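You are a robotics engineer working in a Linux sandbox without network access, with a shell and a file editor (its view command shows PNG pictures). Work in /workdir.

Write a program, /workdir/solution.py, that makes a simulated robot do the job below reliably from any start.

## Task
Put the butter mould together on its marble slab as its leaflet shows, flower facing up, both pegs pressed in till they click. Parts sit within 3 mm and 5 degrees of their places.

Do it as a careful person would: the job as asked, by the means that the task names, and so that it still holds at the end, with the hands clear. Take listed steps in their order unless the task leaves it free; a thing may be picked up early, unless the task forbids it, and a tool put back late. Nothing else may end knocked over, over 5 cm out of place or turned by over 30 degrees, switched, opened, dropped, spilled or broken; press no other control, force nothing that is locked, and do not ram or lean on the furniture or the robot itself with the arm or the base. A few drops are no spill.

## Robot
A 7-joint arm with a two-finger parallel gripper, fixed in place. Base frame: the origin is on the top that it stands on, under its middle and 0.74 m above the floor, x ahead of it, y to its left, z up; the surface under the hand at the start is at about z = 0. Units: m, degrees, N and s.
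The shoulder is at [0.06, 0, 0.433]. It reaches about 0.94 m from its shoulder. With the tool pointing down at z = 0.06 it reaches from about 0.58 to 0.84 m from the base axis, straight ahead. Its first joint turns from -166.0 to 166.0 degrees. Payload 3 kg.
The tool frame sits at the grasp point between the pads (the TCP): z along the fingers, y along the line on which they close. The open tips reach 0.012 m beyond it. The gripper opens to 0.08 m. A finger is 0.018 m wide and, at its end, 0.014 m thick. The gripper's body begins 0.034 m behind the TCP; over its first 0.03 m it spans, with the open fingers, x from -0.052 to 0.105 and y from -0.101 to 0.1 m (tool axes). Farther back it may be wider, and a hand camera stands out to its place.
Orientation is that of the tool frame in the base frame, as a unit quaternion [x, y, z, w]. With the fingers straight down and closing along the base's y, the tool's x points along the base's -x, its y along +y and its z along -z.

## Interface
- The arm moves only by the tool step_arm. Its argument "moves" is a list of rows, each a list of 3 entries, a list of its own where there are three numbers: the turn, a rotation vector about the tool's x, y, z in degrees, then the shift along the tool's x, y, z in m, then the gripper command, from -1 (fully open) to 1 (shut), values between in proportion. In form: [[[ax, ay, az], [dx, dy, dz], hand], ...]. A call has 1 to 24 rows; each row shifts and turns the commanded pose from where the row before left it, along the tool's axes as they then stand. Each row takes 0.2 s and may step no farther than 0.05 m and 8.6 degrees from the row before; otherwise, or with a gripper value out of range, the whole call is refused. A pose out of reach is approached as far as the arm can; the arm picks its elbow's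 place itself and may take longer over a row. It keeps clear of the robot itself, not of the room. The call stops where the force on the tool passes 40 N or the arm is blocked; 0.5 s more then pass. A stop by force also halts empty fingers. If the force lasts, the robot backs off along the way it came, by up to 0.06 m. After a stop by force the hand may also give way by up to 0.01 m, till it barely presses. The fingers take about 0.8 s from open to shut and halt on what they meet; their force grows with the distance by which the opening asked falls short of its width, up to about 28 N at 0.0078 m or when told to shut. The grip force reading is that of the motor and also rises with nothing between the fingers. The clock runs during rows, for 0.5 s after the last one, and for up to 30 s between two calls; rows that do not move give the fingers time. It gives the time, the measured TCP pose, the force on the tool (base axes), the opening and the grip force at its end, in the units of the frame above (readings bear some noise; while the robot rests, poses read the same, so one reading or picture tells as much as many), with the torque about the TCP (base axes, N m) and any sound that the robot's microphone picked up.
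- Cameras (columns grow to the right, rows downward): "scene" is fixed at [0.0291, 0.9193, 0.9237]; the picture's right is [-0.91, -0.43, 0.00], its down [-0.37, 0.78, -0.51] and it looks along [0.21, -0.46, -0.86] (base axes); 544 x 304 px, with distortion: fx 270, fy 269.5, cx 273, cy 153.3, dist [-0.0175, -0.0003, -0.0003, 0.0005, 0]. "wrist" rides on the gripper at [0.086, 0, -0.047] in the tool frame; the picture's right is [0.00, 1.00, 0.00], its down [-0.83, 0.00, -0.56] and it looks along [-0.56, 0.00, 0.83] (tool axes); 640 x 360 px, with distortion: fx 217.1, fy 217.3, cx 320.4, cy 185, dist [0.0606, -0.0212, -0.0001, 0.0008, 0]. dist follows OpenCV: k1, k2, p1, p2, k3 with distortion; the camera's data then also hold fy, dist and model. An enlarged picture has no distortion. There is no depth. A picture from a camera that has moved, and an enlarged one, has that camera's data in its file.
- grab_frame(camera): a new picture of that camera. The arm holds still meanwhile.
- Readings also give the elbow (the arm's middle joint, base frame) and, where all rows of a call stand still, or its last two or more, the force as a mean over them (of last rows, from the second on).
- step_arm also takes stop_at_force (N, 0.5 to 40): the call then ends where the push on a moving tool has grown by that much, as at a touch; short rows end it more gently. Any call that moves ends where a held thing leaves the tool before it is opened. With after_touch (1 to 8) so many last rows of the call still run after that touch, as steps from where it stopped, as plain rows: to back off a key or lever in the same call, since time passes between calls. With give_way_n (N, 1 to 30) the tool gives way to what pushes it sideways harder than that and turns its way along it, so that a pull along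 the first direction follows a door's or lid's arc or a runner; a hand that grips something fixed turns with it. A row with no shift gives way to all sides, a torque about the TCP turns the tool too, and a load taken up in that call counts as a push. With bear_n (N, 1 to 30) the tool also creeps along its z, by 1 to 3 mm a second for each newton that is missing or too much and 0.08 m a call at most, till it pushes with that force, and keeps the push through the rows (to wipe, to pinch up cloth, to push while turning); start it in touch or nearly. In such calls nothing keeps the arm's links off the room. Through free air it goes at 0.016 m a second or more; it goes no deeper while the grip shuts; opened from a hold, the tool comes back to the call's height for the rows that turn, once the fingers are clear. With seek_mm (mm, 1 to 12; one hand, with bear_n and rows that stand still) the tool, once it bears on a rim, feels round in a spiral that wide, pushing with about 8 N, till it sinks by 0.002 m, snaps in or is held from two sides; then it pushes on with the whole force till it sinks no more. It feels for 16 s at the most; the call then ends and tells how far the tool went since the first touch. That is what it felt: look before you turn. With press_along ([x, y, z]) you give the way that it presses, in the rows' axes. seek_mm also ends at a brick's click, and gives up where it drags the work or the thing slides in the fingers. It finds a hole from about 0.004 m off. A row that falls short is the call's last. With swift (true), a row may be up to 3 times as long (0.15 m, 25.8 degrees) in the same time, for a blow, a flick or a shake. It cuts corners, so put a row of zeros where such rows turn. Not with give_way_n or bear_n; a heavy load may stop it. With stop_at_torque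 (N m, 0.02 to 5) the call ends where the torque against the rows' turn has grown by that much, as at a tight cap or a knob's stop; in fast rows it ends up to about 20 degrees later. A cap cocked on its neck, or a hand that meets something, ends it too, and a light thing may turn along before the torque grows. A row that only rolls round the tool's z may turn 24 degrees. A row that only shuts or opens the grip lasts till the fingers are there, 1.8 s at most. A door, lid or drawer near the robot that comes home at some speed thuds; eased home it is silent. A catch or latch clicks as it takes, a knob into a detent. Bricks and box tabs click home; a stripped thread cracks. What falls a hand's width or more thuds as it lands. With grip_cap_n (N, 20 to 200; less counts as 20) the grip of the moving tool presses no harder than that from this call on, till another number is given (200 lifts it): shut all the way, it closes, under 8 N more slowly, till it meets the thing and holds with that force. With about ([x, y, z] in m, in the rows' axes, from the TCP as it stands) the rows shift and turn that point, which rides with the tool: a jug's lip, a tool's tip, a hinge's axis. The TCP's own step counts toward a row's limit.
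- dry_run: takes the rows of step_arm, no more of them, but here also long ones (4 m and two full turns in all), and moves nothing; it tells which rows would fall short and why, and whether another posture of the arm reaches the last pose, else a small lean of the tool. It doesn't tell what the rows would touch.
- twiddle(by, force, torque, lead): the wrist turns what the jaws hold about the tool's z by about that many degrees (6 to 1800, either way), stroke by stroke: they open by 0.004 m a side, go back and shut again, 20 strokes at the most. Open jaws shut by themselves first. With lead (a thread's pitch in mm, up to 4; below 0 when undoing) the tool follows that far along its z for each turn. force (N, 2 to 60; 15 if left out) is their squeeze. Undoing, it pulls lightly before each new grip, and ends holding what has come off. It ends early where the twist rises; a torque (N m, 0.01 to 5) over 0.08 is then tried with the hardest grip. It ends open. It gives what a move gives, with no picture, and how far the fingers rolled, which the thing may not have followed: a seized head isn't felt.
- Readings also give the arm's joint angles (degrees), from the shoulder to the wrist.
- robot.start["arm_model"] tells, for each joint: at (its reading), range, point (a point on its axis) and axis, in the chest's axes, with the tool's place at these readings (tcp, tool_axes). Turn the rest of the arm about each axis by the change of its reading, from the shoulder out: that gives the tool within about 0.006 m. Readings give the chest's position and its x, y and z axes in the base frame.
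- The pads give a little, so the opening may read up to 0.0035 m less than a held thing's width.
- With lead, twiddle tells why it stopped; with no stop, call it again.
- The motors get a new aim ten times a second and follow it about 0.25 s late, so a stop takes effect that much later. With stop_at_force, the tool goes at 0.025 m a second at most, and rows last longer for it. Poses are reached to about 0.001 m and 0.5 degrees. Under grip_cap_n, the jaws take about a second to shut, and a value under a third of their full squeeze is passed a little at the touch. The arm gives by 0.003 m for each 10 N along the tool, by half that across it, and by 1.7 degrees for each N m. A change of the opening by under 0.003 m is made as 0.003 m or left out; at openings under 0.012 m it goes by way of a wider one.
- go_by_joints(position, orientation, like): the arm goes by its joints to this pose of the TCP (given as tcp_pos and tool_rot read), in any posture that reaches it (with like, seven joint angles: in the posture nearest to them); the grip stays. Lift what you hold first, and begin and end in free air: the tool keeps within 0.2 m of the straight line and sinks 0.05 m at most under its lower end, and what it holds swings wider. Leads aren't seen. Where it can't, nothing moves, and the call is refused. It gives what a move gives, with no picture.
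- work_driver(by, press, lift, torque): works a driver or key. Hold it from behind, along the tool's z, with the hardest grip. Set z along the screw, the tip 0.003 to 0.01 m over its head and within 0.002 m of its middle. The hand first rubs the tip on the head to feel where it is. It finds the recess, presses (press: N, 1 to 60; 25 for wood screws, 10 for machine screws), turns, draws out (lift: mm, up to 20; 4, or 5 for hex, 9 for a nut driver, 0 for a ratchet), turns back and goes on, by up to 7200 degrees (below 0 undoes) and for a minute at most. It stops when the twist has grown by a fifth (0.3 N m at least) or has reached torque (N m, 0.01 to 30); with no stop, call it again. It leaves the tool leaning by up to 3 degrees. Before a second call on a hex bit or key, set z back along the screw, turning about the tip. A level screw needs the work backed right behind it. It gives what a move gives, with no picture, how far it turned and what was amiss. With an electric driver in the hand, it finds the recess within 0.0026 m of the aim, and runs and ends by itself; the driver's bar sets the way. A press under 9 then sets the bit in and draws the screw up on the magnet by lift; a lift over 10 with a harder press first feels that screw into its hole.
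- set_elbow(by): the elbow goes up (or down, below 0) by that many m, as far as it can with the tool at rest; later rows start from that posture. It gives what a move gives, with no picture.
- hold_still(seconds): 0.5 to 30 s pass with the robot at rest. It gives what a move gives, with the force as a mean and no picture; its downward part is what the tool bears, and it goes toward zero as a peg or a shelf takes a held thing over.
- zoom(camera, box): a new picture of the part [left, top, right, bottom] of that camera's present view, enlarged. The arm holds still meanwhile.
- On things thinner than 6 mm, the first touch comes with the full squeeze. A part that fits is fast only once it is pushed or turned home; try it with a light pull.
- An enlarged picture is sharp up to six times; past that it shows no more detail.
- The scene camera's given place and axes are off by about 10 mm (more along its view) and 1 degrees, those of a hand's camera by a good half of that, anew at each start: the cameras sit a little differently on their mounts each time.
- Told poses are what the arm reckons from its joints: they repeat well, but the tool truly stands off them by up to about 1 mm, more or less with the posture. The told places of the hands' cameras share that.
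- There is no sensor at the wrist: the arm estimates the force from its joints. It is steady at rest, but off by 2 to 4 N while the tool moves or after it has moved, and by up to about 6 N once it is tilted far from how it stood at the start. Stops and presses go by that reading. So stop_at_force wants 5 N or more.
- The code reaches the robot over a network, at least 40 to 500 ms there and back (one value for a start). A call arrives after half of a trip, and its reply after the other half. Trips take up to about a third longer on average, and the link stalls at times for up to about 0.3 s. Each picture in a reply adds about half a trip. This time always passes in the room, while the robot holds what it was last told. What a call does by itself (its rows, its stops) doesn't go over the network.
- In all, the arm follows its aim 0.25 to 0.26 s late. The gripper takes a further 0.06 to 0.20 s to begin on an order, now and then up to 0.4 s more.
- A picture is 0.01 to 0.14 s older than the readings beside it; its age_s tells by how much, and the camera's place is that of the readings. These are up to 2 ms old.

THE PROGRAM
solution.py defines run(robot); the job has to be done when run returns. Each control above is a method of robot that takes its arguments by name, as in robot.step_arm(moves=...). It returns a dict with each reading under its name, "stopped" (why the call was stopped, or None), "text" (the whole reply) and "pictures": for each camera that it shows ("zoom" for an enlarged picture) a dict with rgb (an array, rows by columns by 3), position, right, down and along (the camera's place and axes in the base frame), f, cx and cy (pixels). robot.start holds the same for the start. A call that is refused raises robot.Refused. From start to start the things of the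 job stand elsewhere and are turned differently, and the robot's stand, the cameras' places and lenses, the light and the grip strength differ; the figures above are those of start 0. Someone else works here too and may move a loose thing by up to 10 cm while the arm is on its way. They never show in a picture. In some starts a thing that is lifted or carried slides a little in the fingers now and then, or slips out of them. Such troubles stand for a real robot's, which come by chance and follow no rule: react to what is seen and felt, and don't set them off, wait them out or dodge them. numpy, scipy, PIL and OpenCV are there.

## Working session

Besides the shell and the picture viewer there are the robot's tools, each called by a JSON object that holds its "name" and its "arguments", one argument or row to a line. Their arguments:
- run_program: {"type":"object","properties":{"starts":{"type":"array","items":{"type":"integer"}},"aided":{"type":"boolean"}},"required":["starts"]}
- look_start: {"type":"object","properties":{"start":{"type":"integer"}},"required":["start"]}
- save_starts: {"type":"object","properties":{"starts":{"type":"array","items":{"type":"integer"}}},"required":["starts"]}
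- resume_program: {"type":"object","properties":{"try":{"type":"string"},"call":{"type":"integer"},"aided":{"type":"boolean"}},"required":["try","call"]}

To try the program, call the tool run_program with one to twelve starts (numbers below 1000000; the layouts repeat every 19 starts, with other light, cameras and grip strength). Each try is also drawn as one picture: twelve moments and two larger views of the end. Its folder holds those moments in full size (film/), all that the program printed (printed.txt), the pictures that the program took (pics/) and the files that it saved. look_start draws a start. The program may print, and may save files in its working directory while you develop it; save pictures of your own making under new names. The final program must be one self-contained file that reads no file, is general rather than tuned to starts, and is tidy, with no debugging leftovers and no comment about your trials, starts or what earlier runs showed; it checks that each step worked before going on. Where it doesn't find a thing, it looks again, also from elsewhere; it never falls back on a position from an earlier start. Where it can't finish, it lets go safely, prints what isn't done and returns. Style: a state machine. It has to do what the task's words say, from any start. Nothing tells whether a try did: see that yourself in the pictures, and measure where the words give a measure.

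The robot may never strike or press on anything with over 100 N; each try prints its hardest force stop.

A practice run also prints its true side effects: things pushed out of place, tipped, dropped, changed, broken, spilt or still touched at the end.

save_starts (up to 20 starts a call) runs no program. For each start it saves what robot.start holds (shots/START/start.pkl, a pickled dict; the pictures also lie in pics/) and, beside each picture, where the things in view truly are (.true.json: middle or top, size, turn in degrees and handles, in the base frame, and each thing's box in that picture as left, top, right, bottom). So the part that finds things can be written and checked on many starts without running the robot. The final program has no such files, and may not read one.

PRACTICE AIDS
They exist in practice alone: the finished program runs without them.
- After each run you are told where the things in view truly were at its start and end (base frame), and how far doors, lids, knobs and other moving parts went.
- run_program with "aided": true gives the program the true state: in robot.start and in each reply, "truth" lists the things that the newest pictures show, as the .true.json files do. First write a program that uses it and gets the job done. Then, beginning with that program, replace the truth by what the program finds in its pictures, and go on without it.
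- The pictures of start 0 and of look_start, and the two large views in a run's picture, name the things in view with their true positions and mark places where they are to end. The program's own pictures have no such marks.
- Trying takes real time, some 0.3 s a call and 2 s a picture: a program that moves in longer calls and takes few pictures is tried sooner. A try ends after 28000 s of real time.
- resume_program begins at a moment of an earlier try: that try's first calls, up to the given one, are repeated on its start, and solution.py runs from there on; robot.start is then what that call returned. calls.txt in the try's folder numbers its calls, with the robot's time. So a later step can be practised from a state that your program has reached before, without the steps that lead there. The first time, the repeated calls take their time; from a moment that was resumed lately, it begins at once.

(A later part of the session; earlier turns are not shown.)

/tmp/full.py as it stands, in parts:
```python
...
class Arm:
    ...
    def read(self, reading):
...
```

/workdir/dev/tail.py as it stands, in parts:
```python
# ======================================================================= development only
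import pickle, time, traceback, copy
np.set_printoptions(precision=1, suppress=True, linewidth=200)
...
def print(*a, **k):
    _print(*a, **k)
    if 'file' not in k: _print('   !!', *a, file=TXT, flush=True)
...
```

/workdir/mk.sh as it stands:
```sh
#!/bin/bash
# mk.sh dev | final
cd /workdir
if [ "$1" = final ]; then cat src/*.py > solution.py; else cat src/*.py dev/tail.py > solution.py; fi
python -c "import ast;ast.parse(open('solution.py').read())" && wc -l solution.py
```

{"name": "run_program", "arguments": {
  "starts": [76,77,78,79,80,81,83,85,86,88,89,91],
  "aided": true
}}

```text
start 76: the program ran to its end; ended at 42 s after 23 calls; force stops 0; side effects: none; picture: runs/032_start76/film.png
truly, at the start (base frame, m): grooved marble slab middle [0.262, 0.477, 0.012], turned -96.0 degrees; long mould board middle [0.296, 0.751, 0.047], turned -97.0 degrees; short mould board middle [0.243, 0.813, 0.043], turned -97.0 degrees; walnut yoke middle [0.28, 0.18, 0.022], turned -90.0 degrees; long mould board middle [0.356, 0.744, 0.047], turned 83.0 degrees; short mould board middle [0.23, 0.704, 0.043], turned -97.0 degrees; walnut yoke middle [0.304, 0.099, 0.018], turned -160.0 degrees; carved flower print middle [0.26, 0.277, 0.015], turned -90.0 degrees; butter plunger middle [0.355, 0.277, 0.054], turned -90.0 degrees; boxwood peg middle [0.37, 0.18, 0.06], turned 180.0 degrees; boxwood peg middle [0.37, 0.13, 0.06], turned 180.0 degrees; mould parts board middle [0.31, 0.225, 0.017], turned -90.0 degrees; teal swim shorts middle [0.545, 0.029, 0.031], its own corners (two of the hem, then the upper outer ends) [[0.502, 0.061, 0.001], [0.532, -0.051, 0.001], [0.578, -0.013, 0.004], [0.599, 0.022, 0.001]], the middle of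 its top edge [0.655, 0.006, 0.02], 24% lying open; butter mould leaflet middle [0.542, 0.503, 0.133], turned -93.0 degrees
truly, at the end (base frame, m): grooved marble slab middle [0.262, 0.477, 0.012], turned -96.0 degrees; long mould board middle [0.296, 0.751, 0.047], turned -97.0 degrees; short mould board middle [0.243, 0.813, 0.043], turned -97.0 degrees; walnut yoke middle [0.28, 0.18, 0.022], turned -90.0 degrees; long mould board middle [0.356, 0.744, 0.047], turned 83.0 degrees; short mould board middle [0.23, 0.704, 0.043], turned -97.0 degrees; walnut yoke middle [0.304, 0.099, 0.018], turned -160.0 degrees; carved flower print middle [0.26, 0.277, 0.015], turned -90.0 degrees; butter plunger middle [0.355, 0.277, 0.054], turned -90.0 degrees; boxwood peg middle [0.37, 0.18, 0.06], turned 180.0 degrees; butter mould leaflet middle [0.542, 0.503, 0.133], turned -93.0 degrees; mould parts board middle [0.31, 0.225, 0.017], turned -90.0 degrees
                                         ~~~~~~~~~~~^^^^^^^
  File "solution.py", line 764, in beyond
    view = copy(self)
TypeError: 'module' object is not callable. Did you mean: 'copy.copy(...)'?

calls 23 sim 41.6 real 260 cpu 11 setbacks 0

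start 77: the program ran to its end; ended at 38 s after 23 calls; force stops 0; side effects: none; picture: runs/032_start77/film.png
truly, at the start (base frame, m): grooved marble slab middle [0.253, 0.133, 0.012], turned -87.0 degrees; long mould board middle [0.242, 0.397, 0.047], turned -92.0 degrees; short mould board middle [0.184, 0.453, 0.043], turned -92.0 degrees; walnut yoke middle [0.219, -0.163, 0.022], turned -90.0 degrees; long mould board middle [0.302, 0.395, 0.047], turned 88.0 degrees; short mould board middle [0.181, 0.343, 0.043], turned -92.0 degrees; walnut yoke middle [0.219, -0.213, 0.022], turned -90.0 degrees; carved flower print middle [0.199, -0.066, 0.015], turned -90.0 degrees; butter plunger middle [0.294, -0.066, 0.054], turned -90.0 degrees; boxwood peg middle [0.309, -0.163, 0.06], turned -180.0 degrees; boxwood peg middle [0.309, -0.213, 0.06], turned -180.0 degrees; mould board rack middle [0.242, 0.397, 0.009], turned -92.0 degrees; butter mould leaflet middle [0.486, 0.121, 0.133], turned -89.0 degrees; yellow t-shirt middle [0.498, 0.589, 0.032], its own corners (two of the hem, then the upper outer ends) [[0.419, 0.585, 0.001], [0.491, 0.593, 0.001], [0.547, 0.491, 0.001], [0.443, 0.666, 0.001]], the middle of its top edge [0.582, 0.567, 0.005], 20% lying open
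truly, at the end (base frame, m): grooved marble slab middle [0.253, 0.133, 0.012], turned -87.0 degrees; long mould board middle [0.242, 0.397, 0.047], turned -92.0 degrees; short mould board middle [0.184, 0.453, 0.043], turned -92.0 degrees; walnut yoke middle [0.219, -0.163, 0.022], turned -90.0 degrees; long mould board middle [0.302, 0.395, 0.047], turned 88.0 degrees; short mould board middle [0.181, 0.343, 0.043], turned -92.0 degrees; walnut yoke middle [0.219, -0.213, 0.022], turned -90.0 degrees; carved flower print middle [0.199, -0.066, 0.015], turned -90.0 degrees; butter plunger middle [0.294, -0.066, 0.054], turned -90.0 degrees; boxwood peg middle [0.309, -0.163, 0.06], turned -180.0 degrees; boxwood peg middle [0.309, -0.213, 0.06], turned -180.0 degrees; butter mould leaflet middle [0.486, 0.121, 0.133], turned -89.0 degrees; mould board rack middle [0.242, 0.397, 0.009], turned -92.0 degrees
                                         ~~~~~~~~~~~^^^^^^^
  File "solution.py", line 764, in beyond
    view = copy(self)
TypeError: 'module' object is not callable. Did you mean: 'copy.copy(...)'?

calls 23 sim 37.5 real 244 cpu 9 setbacks 0

start 78: the program ran to its end; ended at 53 s after 24 calls; force stops 0; side effects: none; picture: runs/032_start78/film.png
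truly, at the start (base frame, m): grooved marble slab middle [0.31, 0.48, 0.012], turned -90.0 degrees; long mould board middle [0.297, 0.753, 0.047], turned -95.0 degrees; short mould board middle [0.242, 0.813, 0.043], turned -95.0 degrees; walnut yoke middle [0.27, 0.18, 0.022], turned -88.0 degrees; long mould board middle [0.357, 0.748, 0.047], turned 85.0 degrees; short mould board middle [0.232, 0.703, 0.043], turned -95.0 degrees; walnut yoke middle [0.271, 0.13, 0.022], turned -88.0 degrees; carved flower print middle [0.247, 0.277, 0.015], turned -88.0 degrees; butter plunger middle [0.342, 0.28, 0.054], turned -88.0 degrees; boxwood peg middle [0.36, 0.183, 0.06], turned -178.0 degrees; boxwood peg middle [0.361, 0.133, 0.06], turned -178.0 degrees; teal swim shorts middle [0.545, 0.029, 0.031], its own corners (two of the hem, then the upper outer ends) [[0.502, 0.061, 0.001], [0.532, -0.051, 0.001], [0.578, -0.013, 0.004], [0.599, 0.022, 0.001]], the middle of its top edge [0.655, 0.006, 0.02], 24% lying open; butter mould leaflet middle [0.536, 0.474, 0.133], turned -91.0 degrees; mould parts board middle [0.298, 0.226, 0.017], turned -88.0 degrees
truly, at the end (base frame, m): grooved marble slab middle [0.31, 0.48, 0.012], turned -90.0 degrees; long mould board middle [0.297, 0.753, 0.047], turned -95.0 degrees; short mould board middle [0.242, 0.813, 0.043], turned -95.0 degrees; walnut yoke middle [0.27, 0.18, 0.022], turned -88.0 degrees; long mould board middle [0.357, 0.748, 0.047], turned 85.0 degrees; short mould board middle [0.232, 0.703, 0.043], turned -95.0 degrees; walnut yoke middle [0.271, 0.13, 0.022], turned -88.0 degrees; carved flower print middle [0.247, 0.277, 0.015], turned -88.0 degrees; butter plunger middle [0.342, 0.28, 0.054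], turned -88.0 degrees; boxwood peg middle [0.36, 0.183, 0.06], turned -178.0 degrees; boxwood peg middle [0.361, 0.133, 0.06], turned -178.0 degrees; butter mould leaflet middle [0.536, 0.474, 0.133], turned -91.0 degrees; mould board rack middle [0.297, 0.753, 0.009], turned -95.0 degrees
                                         ~~~~~~~~~~~^^^^^^^
  File "solution.py", line 764, in beyond
    view = copy(self)
TypeError: 'module' object is not callable. Did you mean: 'copy.copy(...)'?

calls 24 sim 52.2 real 300 cpu 12 setbacks 0

start 79: the program ran to its end; ended at 42 s after 23 calls; force stops 0; side effects: none; picture: runs/032_start79/film.png
truly, at the start (base frame, m): grooved marble slab middle [0.325, -0.078, 0.012], turned -128.0 degrees; long mould board middle [0.54, 0.101, 0.047], turned -134.0 degrees; short mould board middle [0.536, 0.183, 0.043], turned -134.0 degrees; walnut yoke middle [0.113, -0.283, 0.022], turned -135.0 degrees; long mould board middle [0.583, 0.059, 0.047], turned 46.0 degrees; short mould board middle [0.459, 0.104, 0.043], turned -134.0 degrees; walnut yoke middle [0.078, -0.318, 0.022], turned -135.0 degrees; carved flower print middle [0.168, -0.2, 0.015], turned -135.0 degrees; butter plunger middle [0.235, -0.267, 0.054], turned -135.0 degrees; boxwood peg middle [0.177, -0.346, 0.06], turned 135.0 degrees; boxwood peg middle [0.141, -0.382, 0.06], turned 135.0 degrees; butter mould leaflet middle [0.49, -0.269, 0.133], turned -138.0 degrees; mould board rack middle [0.54, 0.101, 0.009], turned -134.0 degrees; mould parts board middle [0.166, -0.272, 0.017], turned -135.0 degrees
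truly, at the end (base frame, m): grooved marble slab middle [0.325, -0.078, 0.012], turned -128.0 degrees; long mould board middle [0.54, 0.101, 0.047], turned -134.0 degrees; short mould board middle [0.536, 0.183, 0.043], turned -134.0 degrees; walnut yoke middle [0.113, -0.283, 0.022], turned -135.0 degrees; long mould board middle [0.583, 0.059, 0.047], turned 46.0 degrees; short mould board middle [0.459, 0.104, 0.043], turned -134.0 degrees; walnut yoke middle [0.078, -0.318, 0.022], turned -135.0 degrees; carved flower print middle [0.168, -0.2, 0.015], turned -135.0 degrees; butter plunger middle [0.235, -0.267, 0.054], turned -135.0 degrees; boxwood peg middle [0.177, -0.346, 0.06], turned 135.0 degrees; boxwood peg middle [0.141, -0.382, 0.06], turned 135.0 degrees; butter mould leaflet middle [0.49, -0.269, 0.133], turned -138.0 degrees; mould board rack middle [0.54, 0.101, 0.009], turned -134.0 degrees
                                         ~~~~~~~~~~~^^^^^^^
  File "solution.py", line 764, in beyond
    view = copy(self)
TypeError: 'module' object is not callable. Did you mean: 'copy.copy(...)'?

calls 23 sim 41.8 real 271 cpu 13 setbacks 0

start 80: the program ran to its end; ended at 38 s after 22 calls; force stops 0; side effects: none; picture: runs/032_start80/film.png
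truly, at the start (base frame, m): grooved marble slab middle [0.365, -0.059, 0.012], turned 146.0 degrees; long mould board middle [0.527, 0.088, 0.047], turned -135.0 degrees; short mould board middle [0.523, 0.17, 0.043], turned -135.0 degrees; walnut yoke middle [0.113, -0.272, 0.022], turned -132.0 degrees; long mould board middle [0.569, 0.046, 0.047], turned 45.0 degrees; short mould board middle [0.445, 0.092, 0.043], turned -135.0 degrees; walnut yoke middle [0.08, -0.309, 0.022], turned -132.0 degrees; carved flower print middle [0.163, -0.187, 0.015], turned -132.0 degrees; butter plunger middle [0.234, -0.25, 0.054], turned -132.0 degrees; boxwood peg middle [0.18, -0.332, 0.06], turned 138.0 degrees; boxwood peg middle [0.147, -0.37, 0.06], turned 138.0 degrees; mould board rack middle [0.527, 0.088, 0.009], turned -135.0 degrees; yellow t-shirt middle [0.84, 0.064, 0.032], its own corners (two of the hem, then the upper outer ends) [[0.78, 0.117, 0.001], [0.837, 0.072, 0.001], [0.805, -0.04, 0.001], [0.855, 0.158, 0.001]], the middle of its top edge [0.883, -0.011, 0.005], 20% lying open
truly, at the end (base frame, m): grooved marble slab middle [0.365, -0.059, 0.012], turned 146.0 degrees; long mould board middle [0.527, 0.088, 0.047], turned -135.0 degrees; short mould board middle [0.523, 0.17, 0.043], turned -135.0 degrees; walnut yoke middle [0.113, -0.272, 0.022], turned -132.0 degrees; long mould board middle [0.569, 0.046, 0.047], turned 45.0 degrees; short mould board middle [0.445, 0.092, 0.043], turned -135.0 degrees; walnut yoke middle [0.08, -0.309, 0.022], turned -132.0 degrees; carved flower print middle [0.163, -0.187, 0.015], turned -132.0 degrees; butter plunger middle [0.234, -0.25, 0.054], turned -132.0 degrees; boxwood peg middle [0.18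, -0.332, 0.06], turned 138.0 degrees; boxwood peg middle [0.147, -0.37, 0.06], turned 138.0 degrees; butter mould leaflet middle [0.542, -0.225, 0.133], turned -136.0 degrees; mould board rack middle [0.527, 0.088, 0.009], turned -135.0 degrees
                                         ~~~~~~~~~~~^^^^^^^
  File "solution.py", line 764, in beyond
    view = copy(self)
TypeError: 'module' object is not callable. Did you mean: 'copy.copy(...)'?

calls 22 sim 37.1 real 236 cpu 13 setbacks 0

start 81: the program ran to its end; ended at 50 s after 22 calls; force stops 0; side effects: none; picture: runs/032_start81/film.png
truly, at the start (base frame, m): grooved marble slab middle [0.292, 0.175, 0.012], turned -87.0 degrees; long mould board middle [0.298, 0.442, 0.047], turned -90.0 degrees; short mould board middle [0.238, 0.497, 0.043], turned -90.0 degrees; walnut yoke middle [0.28, -0.12, 0.022], turned -90.0 degrees; long mould board middle [0.358, 0.442, 0.047], turned 90.0 degrees; short mould board middle [0.238, 0.387, 0.043], turned -90.0 degrees; walnut yoke middle [0.28, -0.17, 0.022], turned -90.0 degrees; carved flower print middle [0.26, -0.023, 0.015], turned -90.0 degrees; butter plunger middle [0.355, -0.023, 0.054], turned -90.0 degrees; boxwood peg middle [0.37, -0.12, 0.06], turned 180.0 degrees; boxwood peg middle [0.37, -0.17, 0.06], turned 180.0 degrees; butter mould leaflet middle [0.544, 0.162, 0.133], turned -91.0 degrees; teal swim shorts middle [0.545, -0.271, 0.031], its own corners (two of the hem, then the upper outer ends) [[0.502, -0.239, 0.001], [0.531, -0.351, 0.001], [0.578, -0.313, 0.004], [0.599, -0.278, 0.001]], the middle of its top edge [0.655, -0.294, 0.02], 24% lying open; mould parts board middle [0.31, -0.075, 0.017], turned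 -90.0 degrees
truly, at the end (base frame, m): grooved marble slab middle [0.292, 0.175, 0.012], turned -87.0 degrees; long mould board middle [0.298, 0.442, 0.047], turned -90.0 degrees; short mould board middle [0.238, 0.497, 0.043], turned -90.0 degrees; walnut yoke middle [0.28, -0.12, 0.022], turned -90.0 degrees; long mould board middle [0.358, 0.442, 0.047], turned 90.0 degrees; short mould board middle [0.238, 0.387, 0.043], turned -90.0 degrees; walnut yoke middle [0.28, -0.17, 0.022], turned -90.0 degrees; carved flower print middle [0.26, -0.023, 0.015], turned -90.0 degrees; butter plunger middle [0.355, -0.023, 0.054], turned -90.0 degrees; boxwood peg middle [0.37, -0.12, 0.06], turned 180.0 degrees; boxwood peg middle [0.37, -0.17, 0.06], turned 180.0 degrees; butter mould leaflet middle [0.544, 0.162, 0.133], turned -91.0 degrees; mould board rack middle [0.298, 0.442, 0.009], turned -90.0 degrees
                                         ~~~~~~~~~~~^^^^^^^
  File "solution.py", line 764, in beyond
    view = copy(self)
TypeError: 'module' object is not callable. Did you mean: 'copy.copy(...)'?

calls 22 sim 49.2 real 304 cpu 12 setbacks 0

start 83: the program ran to its end; ended at 41 s after 21 calls; force stops 0; side effects: none; picture: runs/032_start83/film.png
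truly, at the start (base frame, m): grooved marble slab middle [0.329, 0.185, 0.012], turned 90.0 degrees; long mould board middle [0.3, 0.461, 0.047], turned -93.0 degrees; short mould board middle [0.243, 0.519, 0.043], turned -93.0 degrees; walnut yoke middle [0.28, -0.12, 0.022], turned -90.0 degrees; long mould board middle [0.36, 0.458, 0.047], turned 87.0 degrees; short mould board middle [0.237, 0.409, 0.043], turned -93.0 degrees; walnut yoke middle [0.28, -0.17, 0.022], turned -90.0 degrees; carved flower print middle [0.26, -0.023, 0.015], turned -90.0 degrees; butter plunger middle [0.399, -0.033, 0.054], turned 92.0 degrees; boxwood peg middle [0.37, -0.12, 0.06], turned 180.0 degrees; boxwood peg middle [0.37, -0.17, 0.06], turned 180.0 degrees; butter mould leaflet middle [0.54, 0.18, 0.133], turned -90.0 degrees; mould board rack middle [0.3, 0.461, 0.009], turned -93.0 degrees
truly, at the end (base frame, m): grooved marble slab middle [0.329, 0.185, 0.012], turned 90.0 degrees; long mould board middle [0.3, 0.461, 0.047], turned -93.0 degrees; short mould board middle [0.243, 0.519, 0.043], turned -93.0 degrees; walnut yoke middle [0.28, -0.12, 0.022], turned -90.0 degrees; long mould board middle [0.36, 0.458, 0.047], turned 87.0 degrees; short mould board middle [0.237, 0.409, 0.043], turned -93.0 degrees; walnut yoke middle [0.28, -0.17, 0.022], turned -90.0 degrees; carved flower print middle [0.26, -0.023, 0.015], turned -90.0 degrees; butter plunger middle [0.399, -0.033, 0.054], turned 92.0 degrees; boxwood peg middle [0.37, -0.12, 0.06], turned 180.0 degrees; boxwood peg middle [0.37, -0.17, 0.06], turned 180.0 degrees; butter mould leaflet middle [0.54, 0.18, 0.133], turned -90.0 degrees; mould board rack middle [0.3, 0.461, 0.009], turned -93.0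 degrees; mould parts board middle [0.31, -0.075, 0.017], turned -90.0 degrees
                                         ~~~~~~~~~~~^^^^^^^
  File "solution.py", line 764, in beyond
    view = copy(self)
TypeError: 'module' object is not callable. Did you mean: 'copy.copy(...)'?

calls 21 sim 40.1 real 240 cpu 12 setbacks 0

start 85: the program ran to its end; ended at 52 s after 24 calls; force stops 0; side effects: none; picture: runs/032_start85/film.png
truly, at the start (base frame, m): grooved marble slab middle [0.303, -0.123, 0.012], turned 38.0 degrees; long mould board middle [0.495, 0.082, 0.047], turned -130.0 degrees; short mould board middle [0.485, 0.162, 0.043], turned -130.0 degrees; walnut yoke middle [0.078, -0.318, 0.022], turned -135.0 degrees; long mould board middle [0.541, 0.043, 0.047], turned 50.0 degrees; short mould board middle [0.414, 0.078, 0.043], turned -130.0 degrees; walnut yoke middle [0.042, -0.354, 0.022], turned -135.0 degrees; carved flower print middle [0.132, -0.235, 0.015], turned -135.0 degrees; butter plunger middle [0.232, -0.322, 0.054], turned 45.0 degrees; boxwood peg middle [0.141, -0.382, 0.06], turned 135.0 degrees; boxwood peg middle [0.106, -0.417, 0.06], turned 135.0 degrees; butter mould leaflet middle [0.474, -0.29, 0.133], turned -135.0 degrees; mould board rack middle [0.495, 0.082, 0.009], turned -130.0 degrees
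truly, at the end (base frame, m): grooved marble slab middle [0.303, -0.123, 0.012], turned 38.0 degrees; long mould board middle [0.495, 0.082, 0.047], turned -130.0 degrees; short mould board middle [0.485, 0.162, 0.043], turned -130.0 degrees; walnut yoke middle [0.078, -0.318, 0.022], turned -135.0 degrees; long mould board middle [0.541, 0.043, 0.047], turned 50.0 degrees; short mould board middle [0.414, 0.078, 0.043], turned -130.0 degrees; walnut yoke middle [0.042, -0.354, 0.022], turned -135.0 degrees; carved flower print middle [0.132, -0.235, 0.015], turned -135.0 degrees; butter plunger middle [0.232, -0.322, 0.054], turned 45.0 degrees; boxwood peg middle [0.141, -0.382, 0.06], turned 135.0 degrees; boxwood peg middle [0.106, -0.417, 0.06], turned 135.0 degrees; butter mould leaflet middle [0.474, -0.29, 0.133], turned -135.0 degrees; mould board rack middle [0.495, 0.082, 0.009], turned -130.0 degrees
                                         ~~~~~~~~~~~^^^^^^^
  File "solution.py", line 764, in beyond
    view = copy(self)
TypeError: 'module' object is not callable. Did you mean: 'copy.copy(...)'?

calls 24 sim 50.7 real 309 cpu 12 setbacks 0

start 86: the program ran to its end; ended at 48 s after 23 calls; force stops 0; side effects: none; picture: runs/032_start86/film.png
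truly, at the start (base frame, m): grooved marble slab middle [0.365, -0.05, 0.012], turned -138.0 degrees; long mould board middle [0.558, 0.15, 0.047], turned -138.0 degrees; short mould board middle [0.559, 0.231, 0.043], turned -138.0 degrees; walnut yoke middle [0.148, -0.247, 0.022], turned -135.0 degrees; long mould board middle [0.598, 0.105, 0.047], turned 42.0 degrees; short mould board middle [0.477, 0.158, 0.043], turned -138.0 degrees; walnut yoke middle [0.113, -0.283, 0.022], turned -135.0 degrees; carved flower print middle [0.203, -0.165, 0.015], turned -135.0 degrees; butter plunger middle [0.27, -0.232, 0.054], turned -135.0 degrees; boxwood peg middle [0.212, -0.311, 0.06], turned 135.0 degrees; boxwood peg middle [0.177, -0.346, 0.06], turned 135.0 degrees; butter mould leaflet middle [0.548, -0.214, 0.133], turned -135.0 degrees; mould parts board middle [0.202, -0.237, 0.017], turned -135.0 degrees
truly, at the end (base frame, m): grooved marble slab middle [0.365, -0.05, 0.012], turned -138.0 degrees; long mould board middle [0.558, 0.15, 0.047], turned -138.0 degrees; short mould board middle [0.559, 0.231, 0.043], turned -138.0 degrees; walnut yoke middle [0.148, -0.247, 0.022], turned -135.0 degrees; long mould board middle [0.598, 0.105, 0.047], turned 42.0 degrees; short mould board middle [0.477, 0.158, 0.043], turned -138.0 degrees; walnut yoke middle [0.113, -0.283, 0.022], turned -135.0 degrees; carved flower print middle [0.203, -0.165, 0.015], turned -135.0 degrees; butter plunger middle [0.27, -0.232, 0.054], turned -135.0 degrees; boxwood peg middle [0.212, -0.311, 0.06], turned 135.0 degrees; boxwood peg middle [0.177, -0.346, 0.06], turned 135.0 degrees; butter mould leaflet middle [0.548, -0.214, 0.133], turned -135.0 degrees
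                                         ~~~~~~~~~~~^^^^^^^
  File "solution.py", line 764, in beyond
    view = copy(self)
TypeError: 'module' object is not callable. Did you mean: 'copy.copy(...)'?

calls 23 sim 47.1 real 292 cpu 13 setbacks 0

start 88: the program ran to its end; ended at 47 s after 22 calls; force stops 0; side effects: none; picture: runs/032_start88/film.png
truly, at the start (base frame, m): grooved marble slab middle [0.311, 0.179, 0.012], turned -85.0 degrees; long mould board middle [0.312, 0.437, 0.047], turned -89.0 degrees; short mould board middle [0.251, 0.491, 0.043], turned -89.0 degrees; walnut yoke middle [0.28, -0.12, 0.022], turned -90.0 degrees; long mould board middle [0.372, 0.437, 0.047], turned 91.0 degrees; short mould board middle [0.253, 0.381, 0.043], turned -89.0 degrees; walnut yoke middle [0.28, -0.17, 0.022], turned -90.0 degrees; carved flower print middle [0.26, -0.023, 0.015], turned -90.0 degrees; butter plunger middle [0.399, -0.028, 0.054], turned -85.0 degrees; boxwood peg middle [0.37, -0.12, 0.06], turned 180.0 degrees; boxwood peg middle [0.37, -0.17, 0.06], turned 180.0 degrees; mould parts board middle [0.31, -0.075, 0.017], turned -90.0 degrees; teal swim shorts middle [0.545, -0.271, 0.031], its own corners (two of the hem, then the upper outer ends) [[0.502, -0.239, 0.001], [0.531, -0.351, 0.001], [0.578, -0.313, 0.004], [0.599, -0.278, 0.001]], the middle of its top edge [0.655, -0.294, 0.02], 24% lying open
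truly, at the end (base frame, m): grooved marble slab middle [0.311, 0.179, 0.012], turned -85.0 degrees; long mould board middle [0.312, 0.437, 0.047], turned -89.0 degrees; short mould board middle [0.251, 0.491, 0.043], turned -89.0 degrees; walnut yoke middle [0.28, -0.12, 0.022], turned -90.0 degrees; long mould board middle [0.372, 0.437, 0.047], turned 91.0 degrees; short mould board middle [0.253, 0.381, 0.043], turned -89.0 degrees; walnut yoke middle [0.28, -0.17, 0.022], turned -90.0 degrees; carved flower print middle [0.26, -0.023, 0.015], turned -90.0 degrees; butter plunger middle [0.399, -0.028, 0.054], turned -85.0 degrees; boxwood peg middle [0.37, -0.12, 0.06], turned 180.0 degrees; boxwood peg middle [0.37, -0.17, 0.06], turned 180.0 degrees; butter mould leaflet middle [0.537, 0.275, 0.133], turned -89.0 degrees; mould board rack middle [0.312, 0.437, 0.009], turned -89.0 degrees; mould parts board middle [0.31, -0.075, 0.017], turned -90.0 degrees
                                         ~~~~~~~~~~~^^^^^^^
  File "solution.py", line 764, in beyond
    view = copy(self)
TypeError: 'module' object is not callable. Did you mean: 'copy.copy(...)'?

calls 22 sim 45.4 real 279 cpu 11 setbacks 0

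start 89: the program ran to its end; ended at 41 s after 22 calls; force stops 0; side effects: none; picture: runs/032_start89/film.png
truly, at the start (base frame, m): grooved marble slab middle [0.314, -0.124, 0.012], turned -137.0 degrees; long mould board middle [0.491, 0.053, 0.047], turned -135.0 degrees; short mould board middle [0.488, 0.134, 0.043], turned -135.0 degrees; walnut yoke middle [0.078, -0.318, 0.022], turned -135.0 degrees; long mould board middle [0.534, 0.011, 0.047], turned 45.0 degrees; short mould board middle [0.41, 0.057, 0.043], turned -135.0 degrees; walnut yoke middle [0.031, -0.381, 0.018], turned -22.0 degrees; carved flower print middle [0.132, -0.235, 0.015], turned -135.0 degrees; butter plunger middle [0.199, -0.303, 0.054], turned -135.0 degrees; boxwood peg middle [0.141, -0.382, 0.06], turned 135.0 degrees; boxwood peg middle [0.106, -0.417, 0.06], turned 135.0 degrees; mould board rack middle [0.491, 0.053, 0.009], turned -135.0 degrees; butter mould leaflet middle [0.42, -0.34, 0.133], turned -137.0 degrees
truly, at the end (base frame, m): grooved marble slab middle [0.314, -0.124, 0.012], turned -137.0 degrees; long mould board middle [0.491, 0.053, 0.047], turned -135.0 degrees; short mould board middle [0.488, 0.134, 0.043], turned -135.0 degrees; walnut yoke middle [0.078, -0.318, 0.022], turned -135.0 degrees; long mould board middle [0.534, 0.011, 0.047], turned 45.0 degrees; short mould board middle [0.41, 0.057, 0.043], turned -135.0 degrees; walnut yoke middle [0.031, -0.381, 0.018], turned -22.0 degrees; carved flower print middle [0.132, -0.235, 0.015], turned -135.0 degrees; butter plunger middle [0.199, -0.303, 0.054], turned -135.0 degrees; boxwood peg middle [0.141, -0.382, 0.06], turned 135.0 degrees; boxwood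 peg middle [0.106, -0.417, 0.06], turned 135.0 degrees; butter mould leaflet middle [0.42, -0.34, 0.133], turned -137.0 degrees; mould board rack middle [0.491, 0.053, 0.009], turned -135.0 degrees
                                         ~~~~~~~~~~~^^^^^^^
  File "solution.py", line 764, in beyond
    view = copy(self)
TypeError: 'module' object is not callable. Did you mean: 'copy.copy(...)'?

calls 22 sim 40.6 real 249 cpu 12 setbacks 0

start 91: the program ran to its end; ended at 40 s after 23 calls; force stops 0; side effects: none; picture: runs/032_start91/film.png
truly, at the start (base frame, m): grooved marble slab middle [0.293, -0.131, 0.012], turned 133.0 degrees; long mould board middle [0.502, 0.085, 0.047], turned -145.0 degrees; short mould board middle [0.512, 0.166, 0.043], turned -145.0 degrees; walnut yoke middle [0.078, -0.318, 0.022], turned -135.0 degrees; long mould board middle [0.536, 0.036, 0.047], turned 35.0 degrees; short mould board middle [0.422, 0.103, 0.043], turned -145.0 degrees; walnut yoke middle [0.042, -0.354, 0.022], turned -135.0 degrees; carved flower print middle [0.132, -0.235, 0.015], turned -135.0 degrees; butter plunger middle [0.24, -0.278, 0.054], turned 163.0 degrees; boxwood peg middle [0.141, -0.382, 0.06], turned 135.0 degrees; boxwood peg middle [0.106, -0.417, 0.06], turned 135.0 degrees; mould board rack middle [0.502, 0.085, 0.009], turned -145.0 degrees; yellow t-shirt middle [0.804, 0.029, 0.032], its own corners (two of the hem, then the upper outer ends) [[0.745, 0.082, 0.001], [0.802, 0.037, 0.001], [0.77, -0.075, 0.001], [0.82, 0.122, 0.001]], the middle of its top edge [0.848, -0.046, 0.005], 20% lying open; butter mould leaflet middle [0.474, -0.29, 0.133], turned -135.0 degrees
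truly, at the end (base frame, m): grooved marble slab middle [0.293, -0.131, 0.012], turned 133.0 degrees; long mould board middle [0.502, 0.085, 0.047], turned -145.0 degrees; short mould board middle [0.512, 0.166, 0.043], turned -145.0 degrees; walnut yoke middle [0.078, -0.318, 0.022], turned -135.0 degrees; long mould board middle [0.536, 0.036, 0.047], turned 35.0 degrees; short mould board middle [0.422, 0.103, 0.043], turned -145.0 degrees; walnut yoke middle [0.042, -0.354, 0.022], turned -135.0 degrees; carved flower print middle [0.132, -0.235, 0.015], turned -135.0 degrees; butter plunger middle [0.24, -0.278, 0.054], turned 163.0 degrees; boxwood peg middle [0.141, -0.382, 0.06], turned 135.0 degrees; boxwood peg middle [0.106, -0.417, 0.06], turned 135.0 degrees; butter mould leaflet middle [0.474, -0.29, 0.133], turned -135.0 degrees
                                         ~~~~~~~~~~~^^^^^^^
  File "solution.py", line 764, in beyond
    view = copy(self)
TypeError: 'module' object is not callable. Did you mean: 'copy.copy(...)'?

calls 23 sim 39.8 real 266 cpu 12 setbacks 0
```

```bash
cd /workdir; sed -i 's/^import pickle, time, traceback, copy/import pickle, time, traceback/' dev/tail.py; grep -n "copy\." dev/tail.py | grep -v "\.copy()" ; python - <<'EOF'
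import ast,glob
def names(s):
    out=set()
    for n in ast.parse(s).body:
        if isinstance(n,(ast.FunctionDef,ast.ClassDef)): out.add(n.name)
        elif isinstance(n,(ast.Import,ast.ImportFrom)): out|={(a.asname or a.name) for a in n.names}
        else: out|={x.id for x in ast.walk(n) if isinstance(x,ast.Name) and isinstance(x.ctx,ast.Store)}
    return out
print(names(''.join(open(f).read() for f in sorted(glob.glob('src/*.py'))))&names(open('dev/tail.py').read()))
EOF
./mk.sh dev; rm -rf runs/032_*/pics; cat dev/keep.sh; cat runs/032_start77/log.txt | head -20
```

```text
{'run', 'examine', 'time', 'locate'}
2310 solution.py
#!/bin/bash
# keep.sh 024 : copy pictures of a batch out of runs/
cd /workdir; mkdir -p data
for d in runs/$1_*; do n=$(basename $d); mkdir -p data/$n; [ -d $d/pics ] && cp $d/pics/*.png data/$n/; done; du -sh data
SURVEY #0 t=0 real=0
      slab 252.2 134.2 9.5 yaw 93.4 tilt 0.1 [err [-0.7  1.2  9.5] 0 truetilt 0]
   (survey took 4 s cpu)
CALIBRATE #16 t=19 real=143
Traceback (most recent call last):
  File "solution.py", line 2304, in run
    SPY.job.run()
    ~~~~~~~~~~~^^
  File "solution.py", line 1692, in run
    state = state()
  File "solution.py", line 2234, in g
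    r = f(self, *a, **k)
  File "solution.py", line 1816, in calibrate
    scene.find_fixtures(self.views + near)
    ~~~~~~~~~~~~~~~~~~~^^^^^^^^^^^^^^^^^^^
  File "solution.py", line 1367, in find_fixtures
    self.fixtures += recognise(wanted, hull, views, self.things(), partial(hull.guesses, count=4 + 2 * number), .5)
                     ~~~~~~~~~^^^^^^^^^^^^^^^^^^^^^^^^^^^^^^^^^^^^^^^^^^^^^^^^^^^^^^^^^^^^^^^^^^^^^^^^^^^^^^^^^^^^^
  File "solution.py", line 1121, in recognise
    wanted, found, views = list(wanted), [], [view.beyond(known) for view in views]
```

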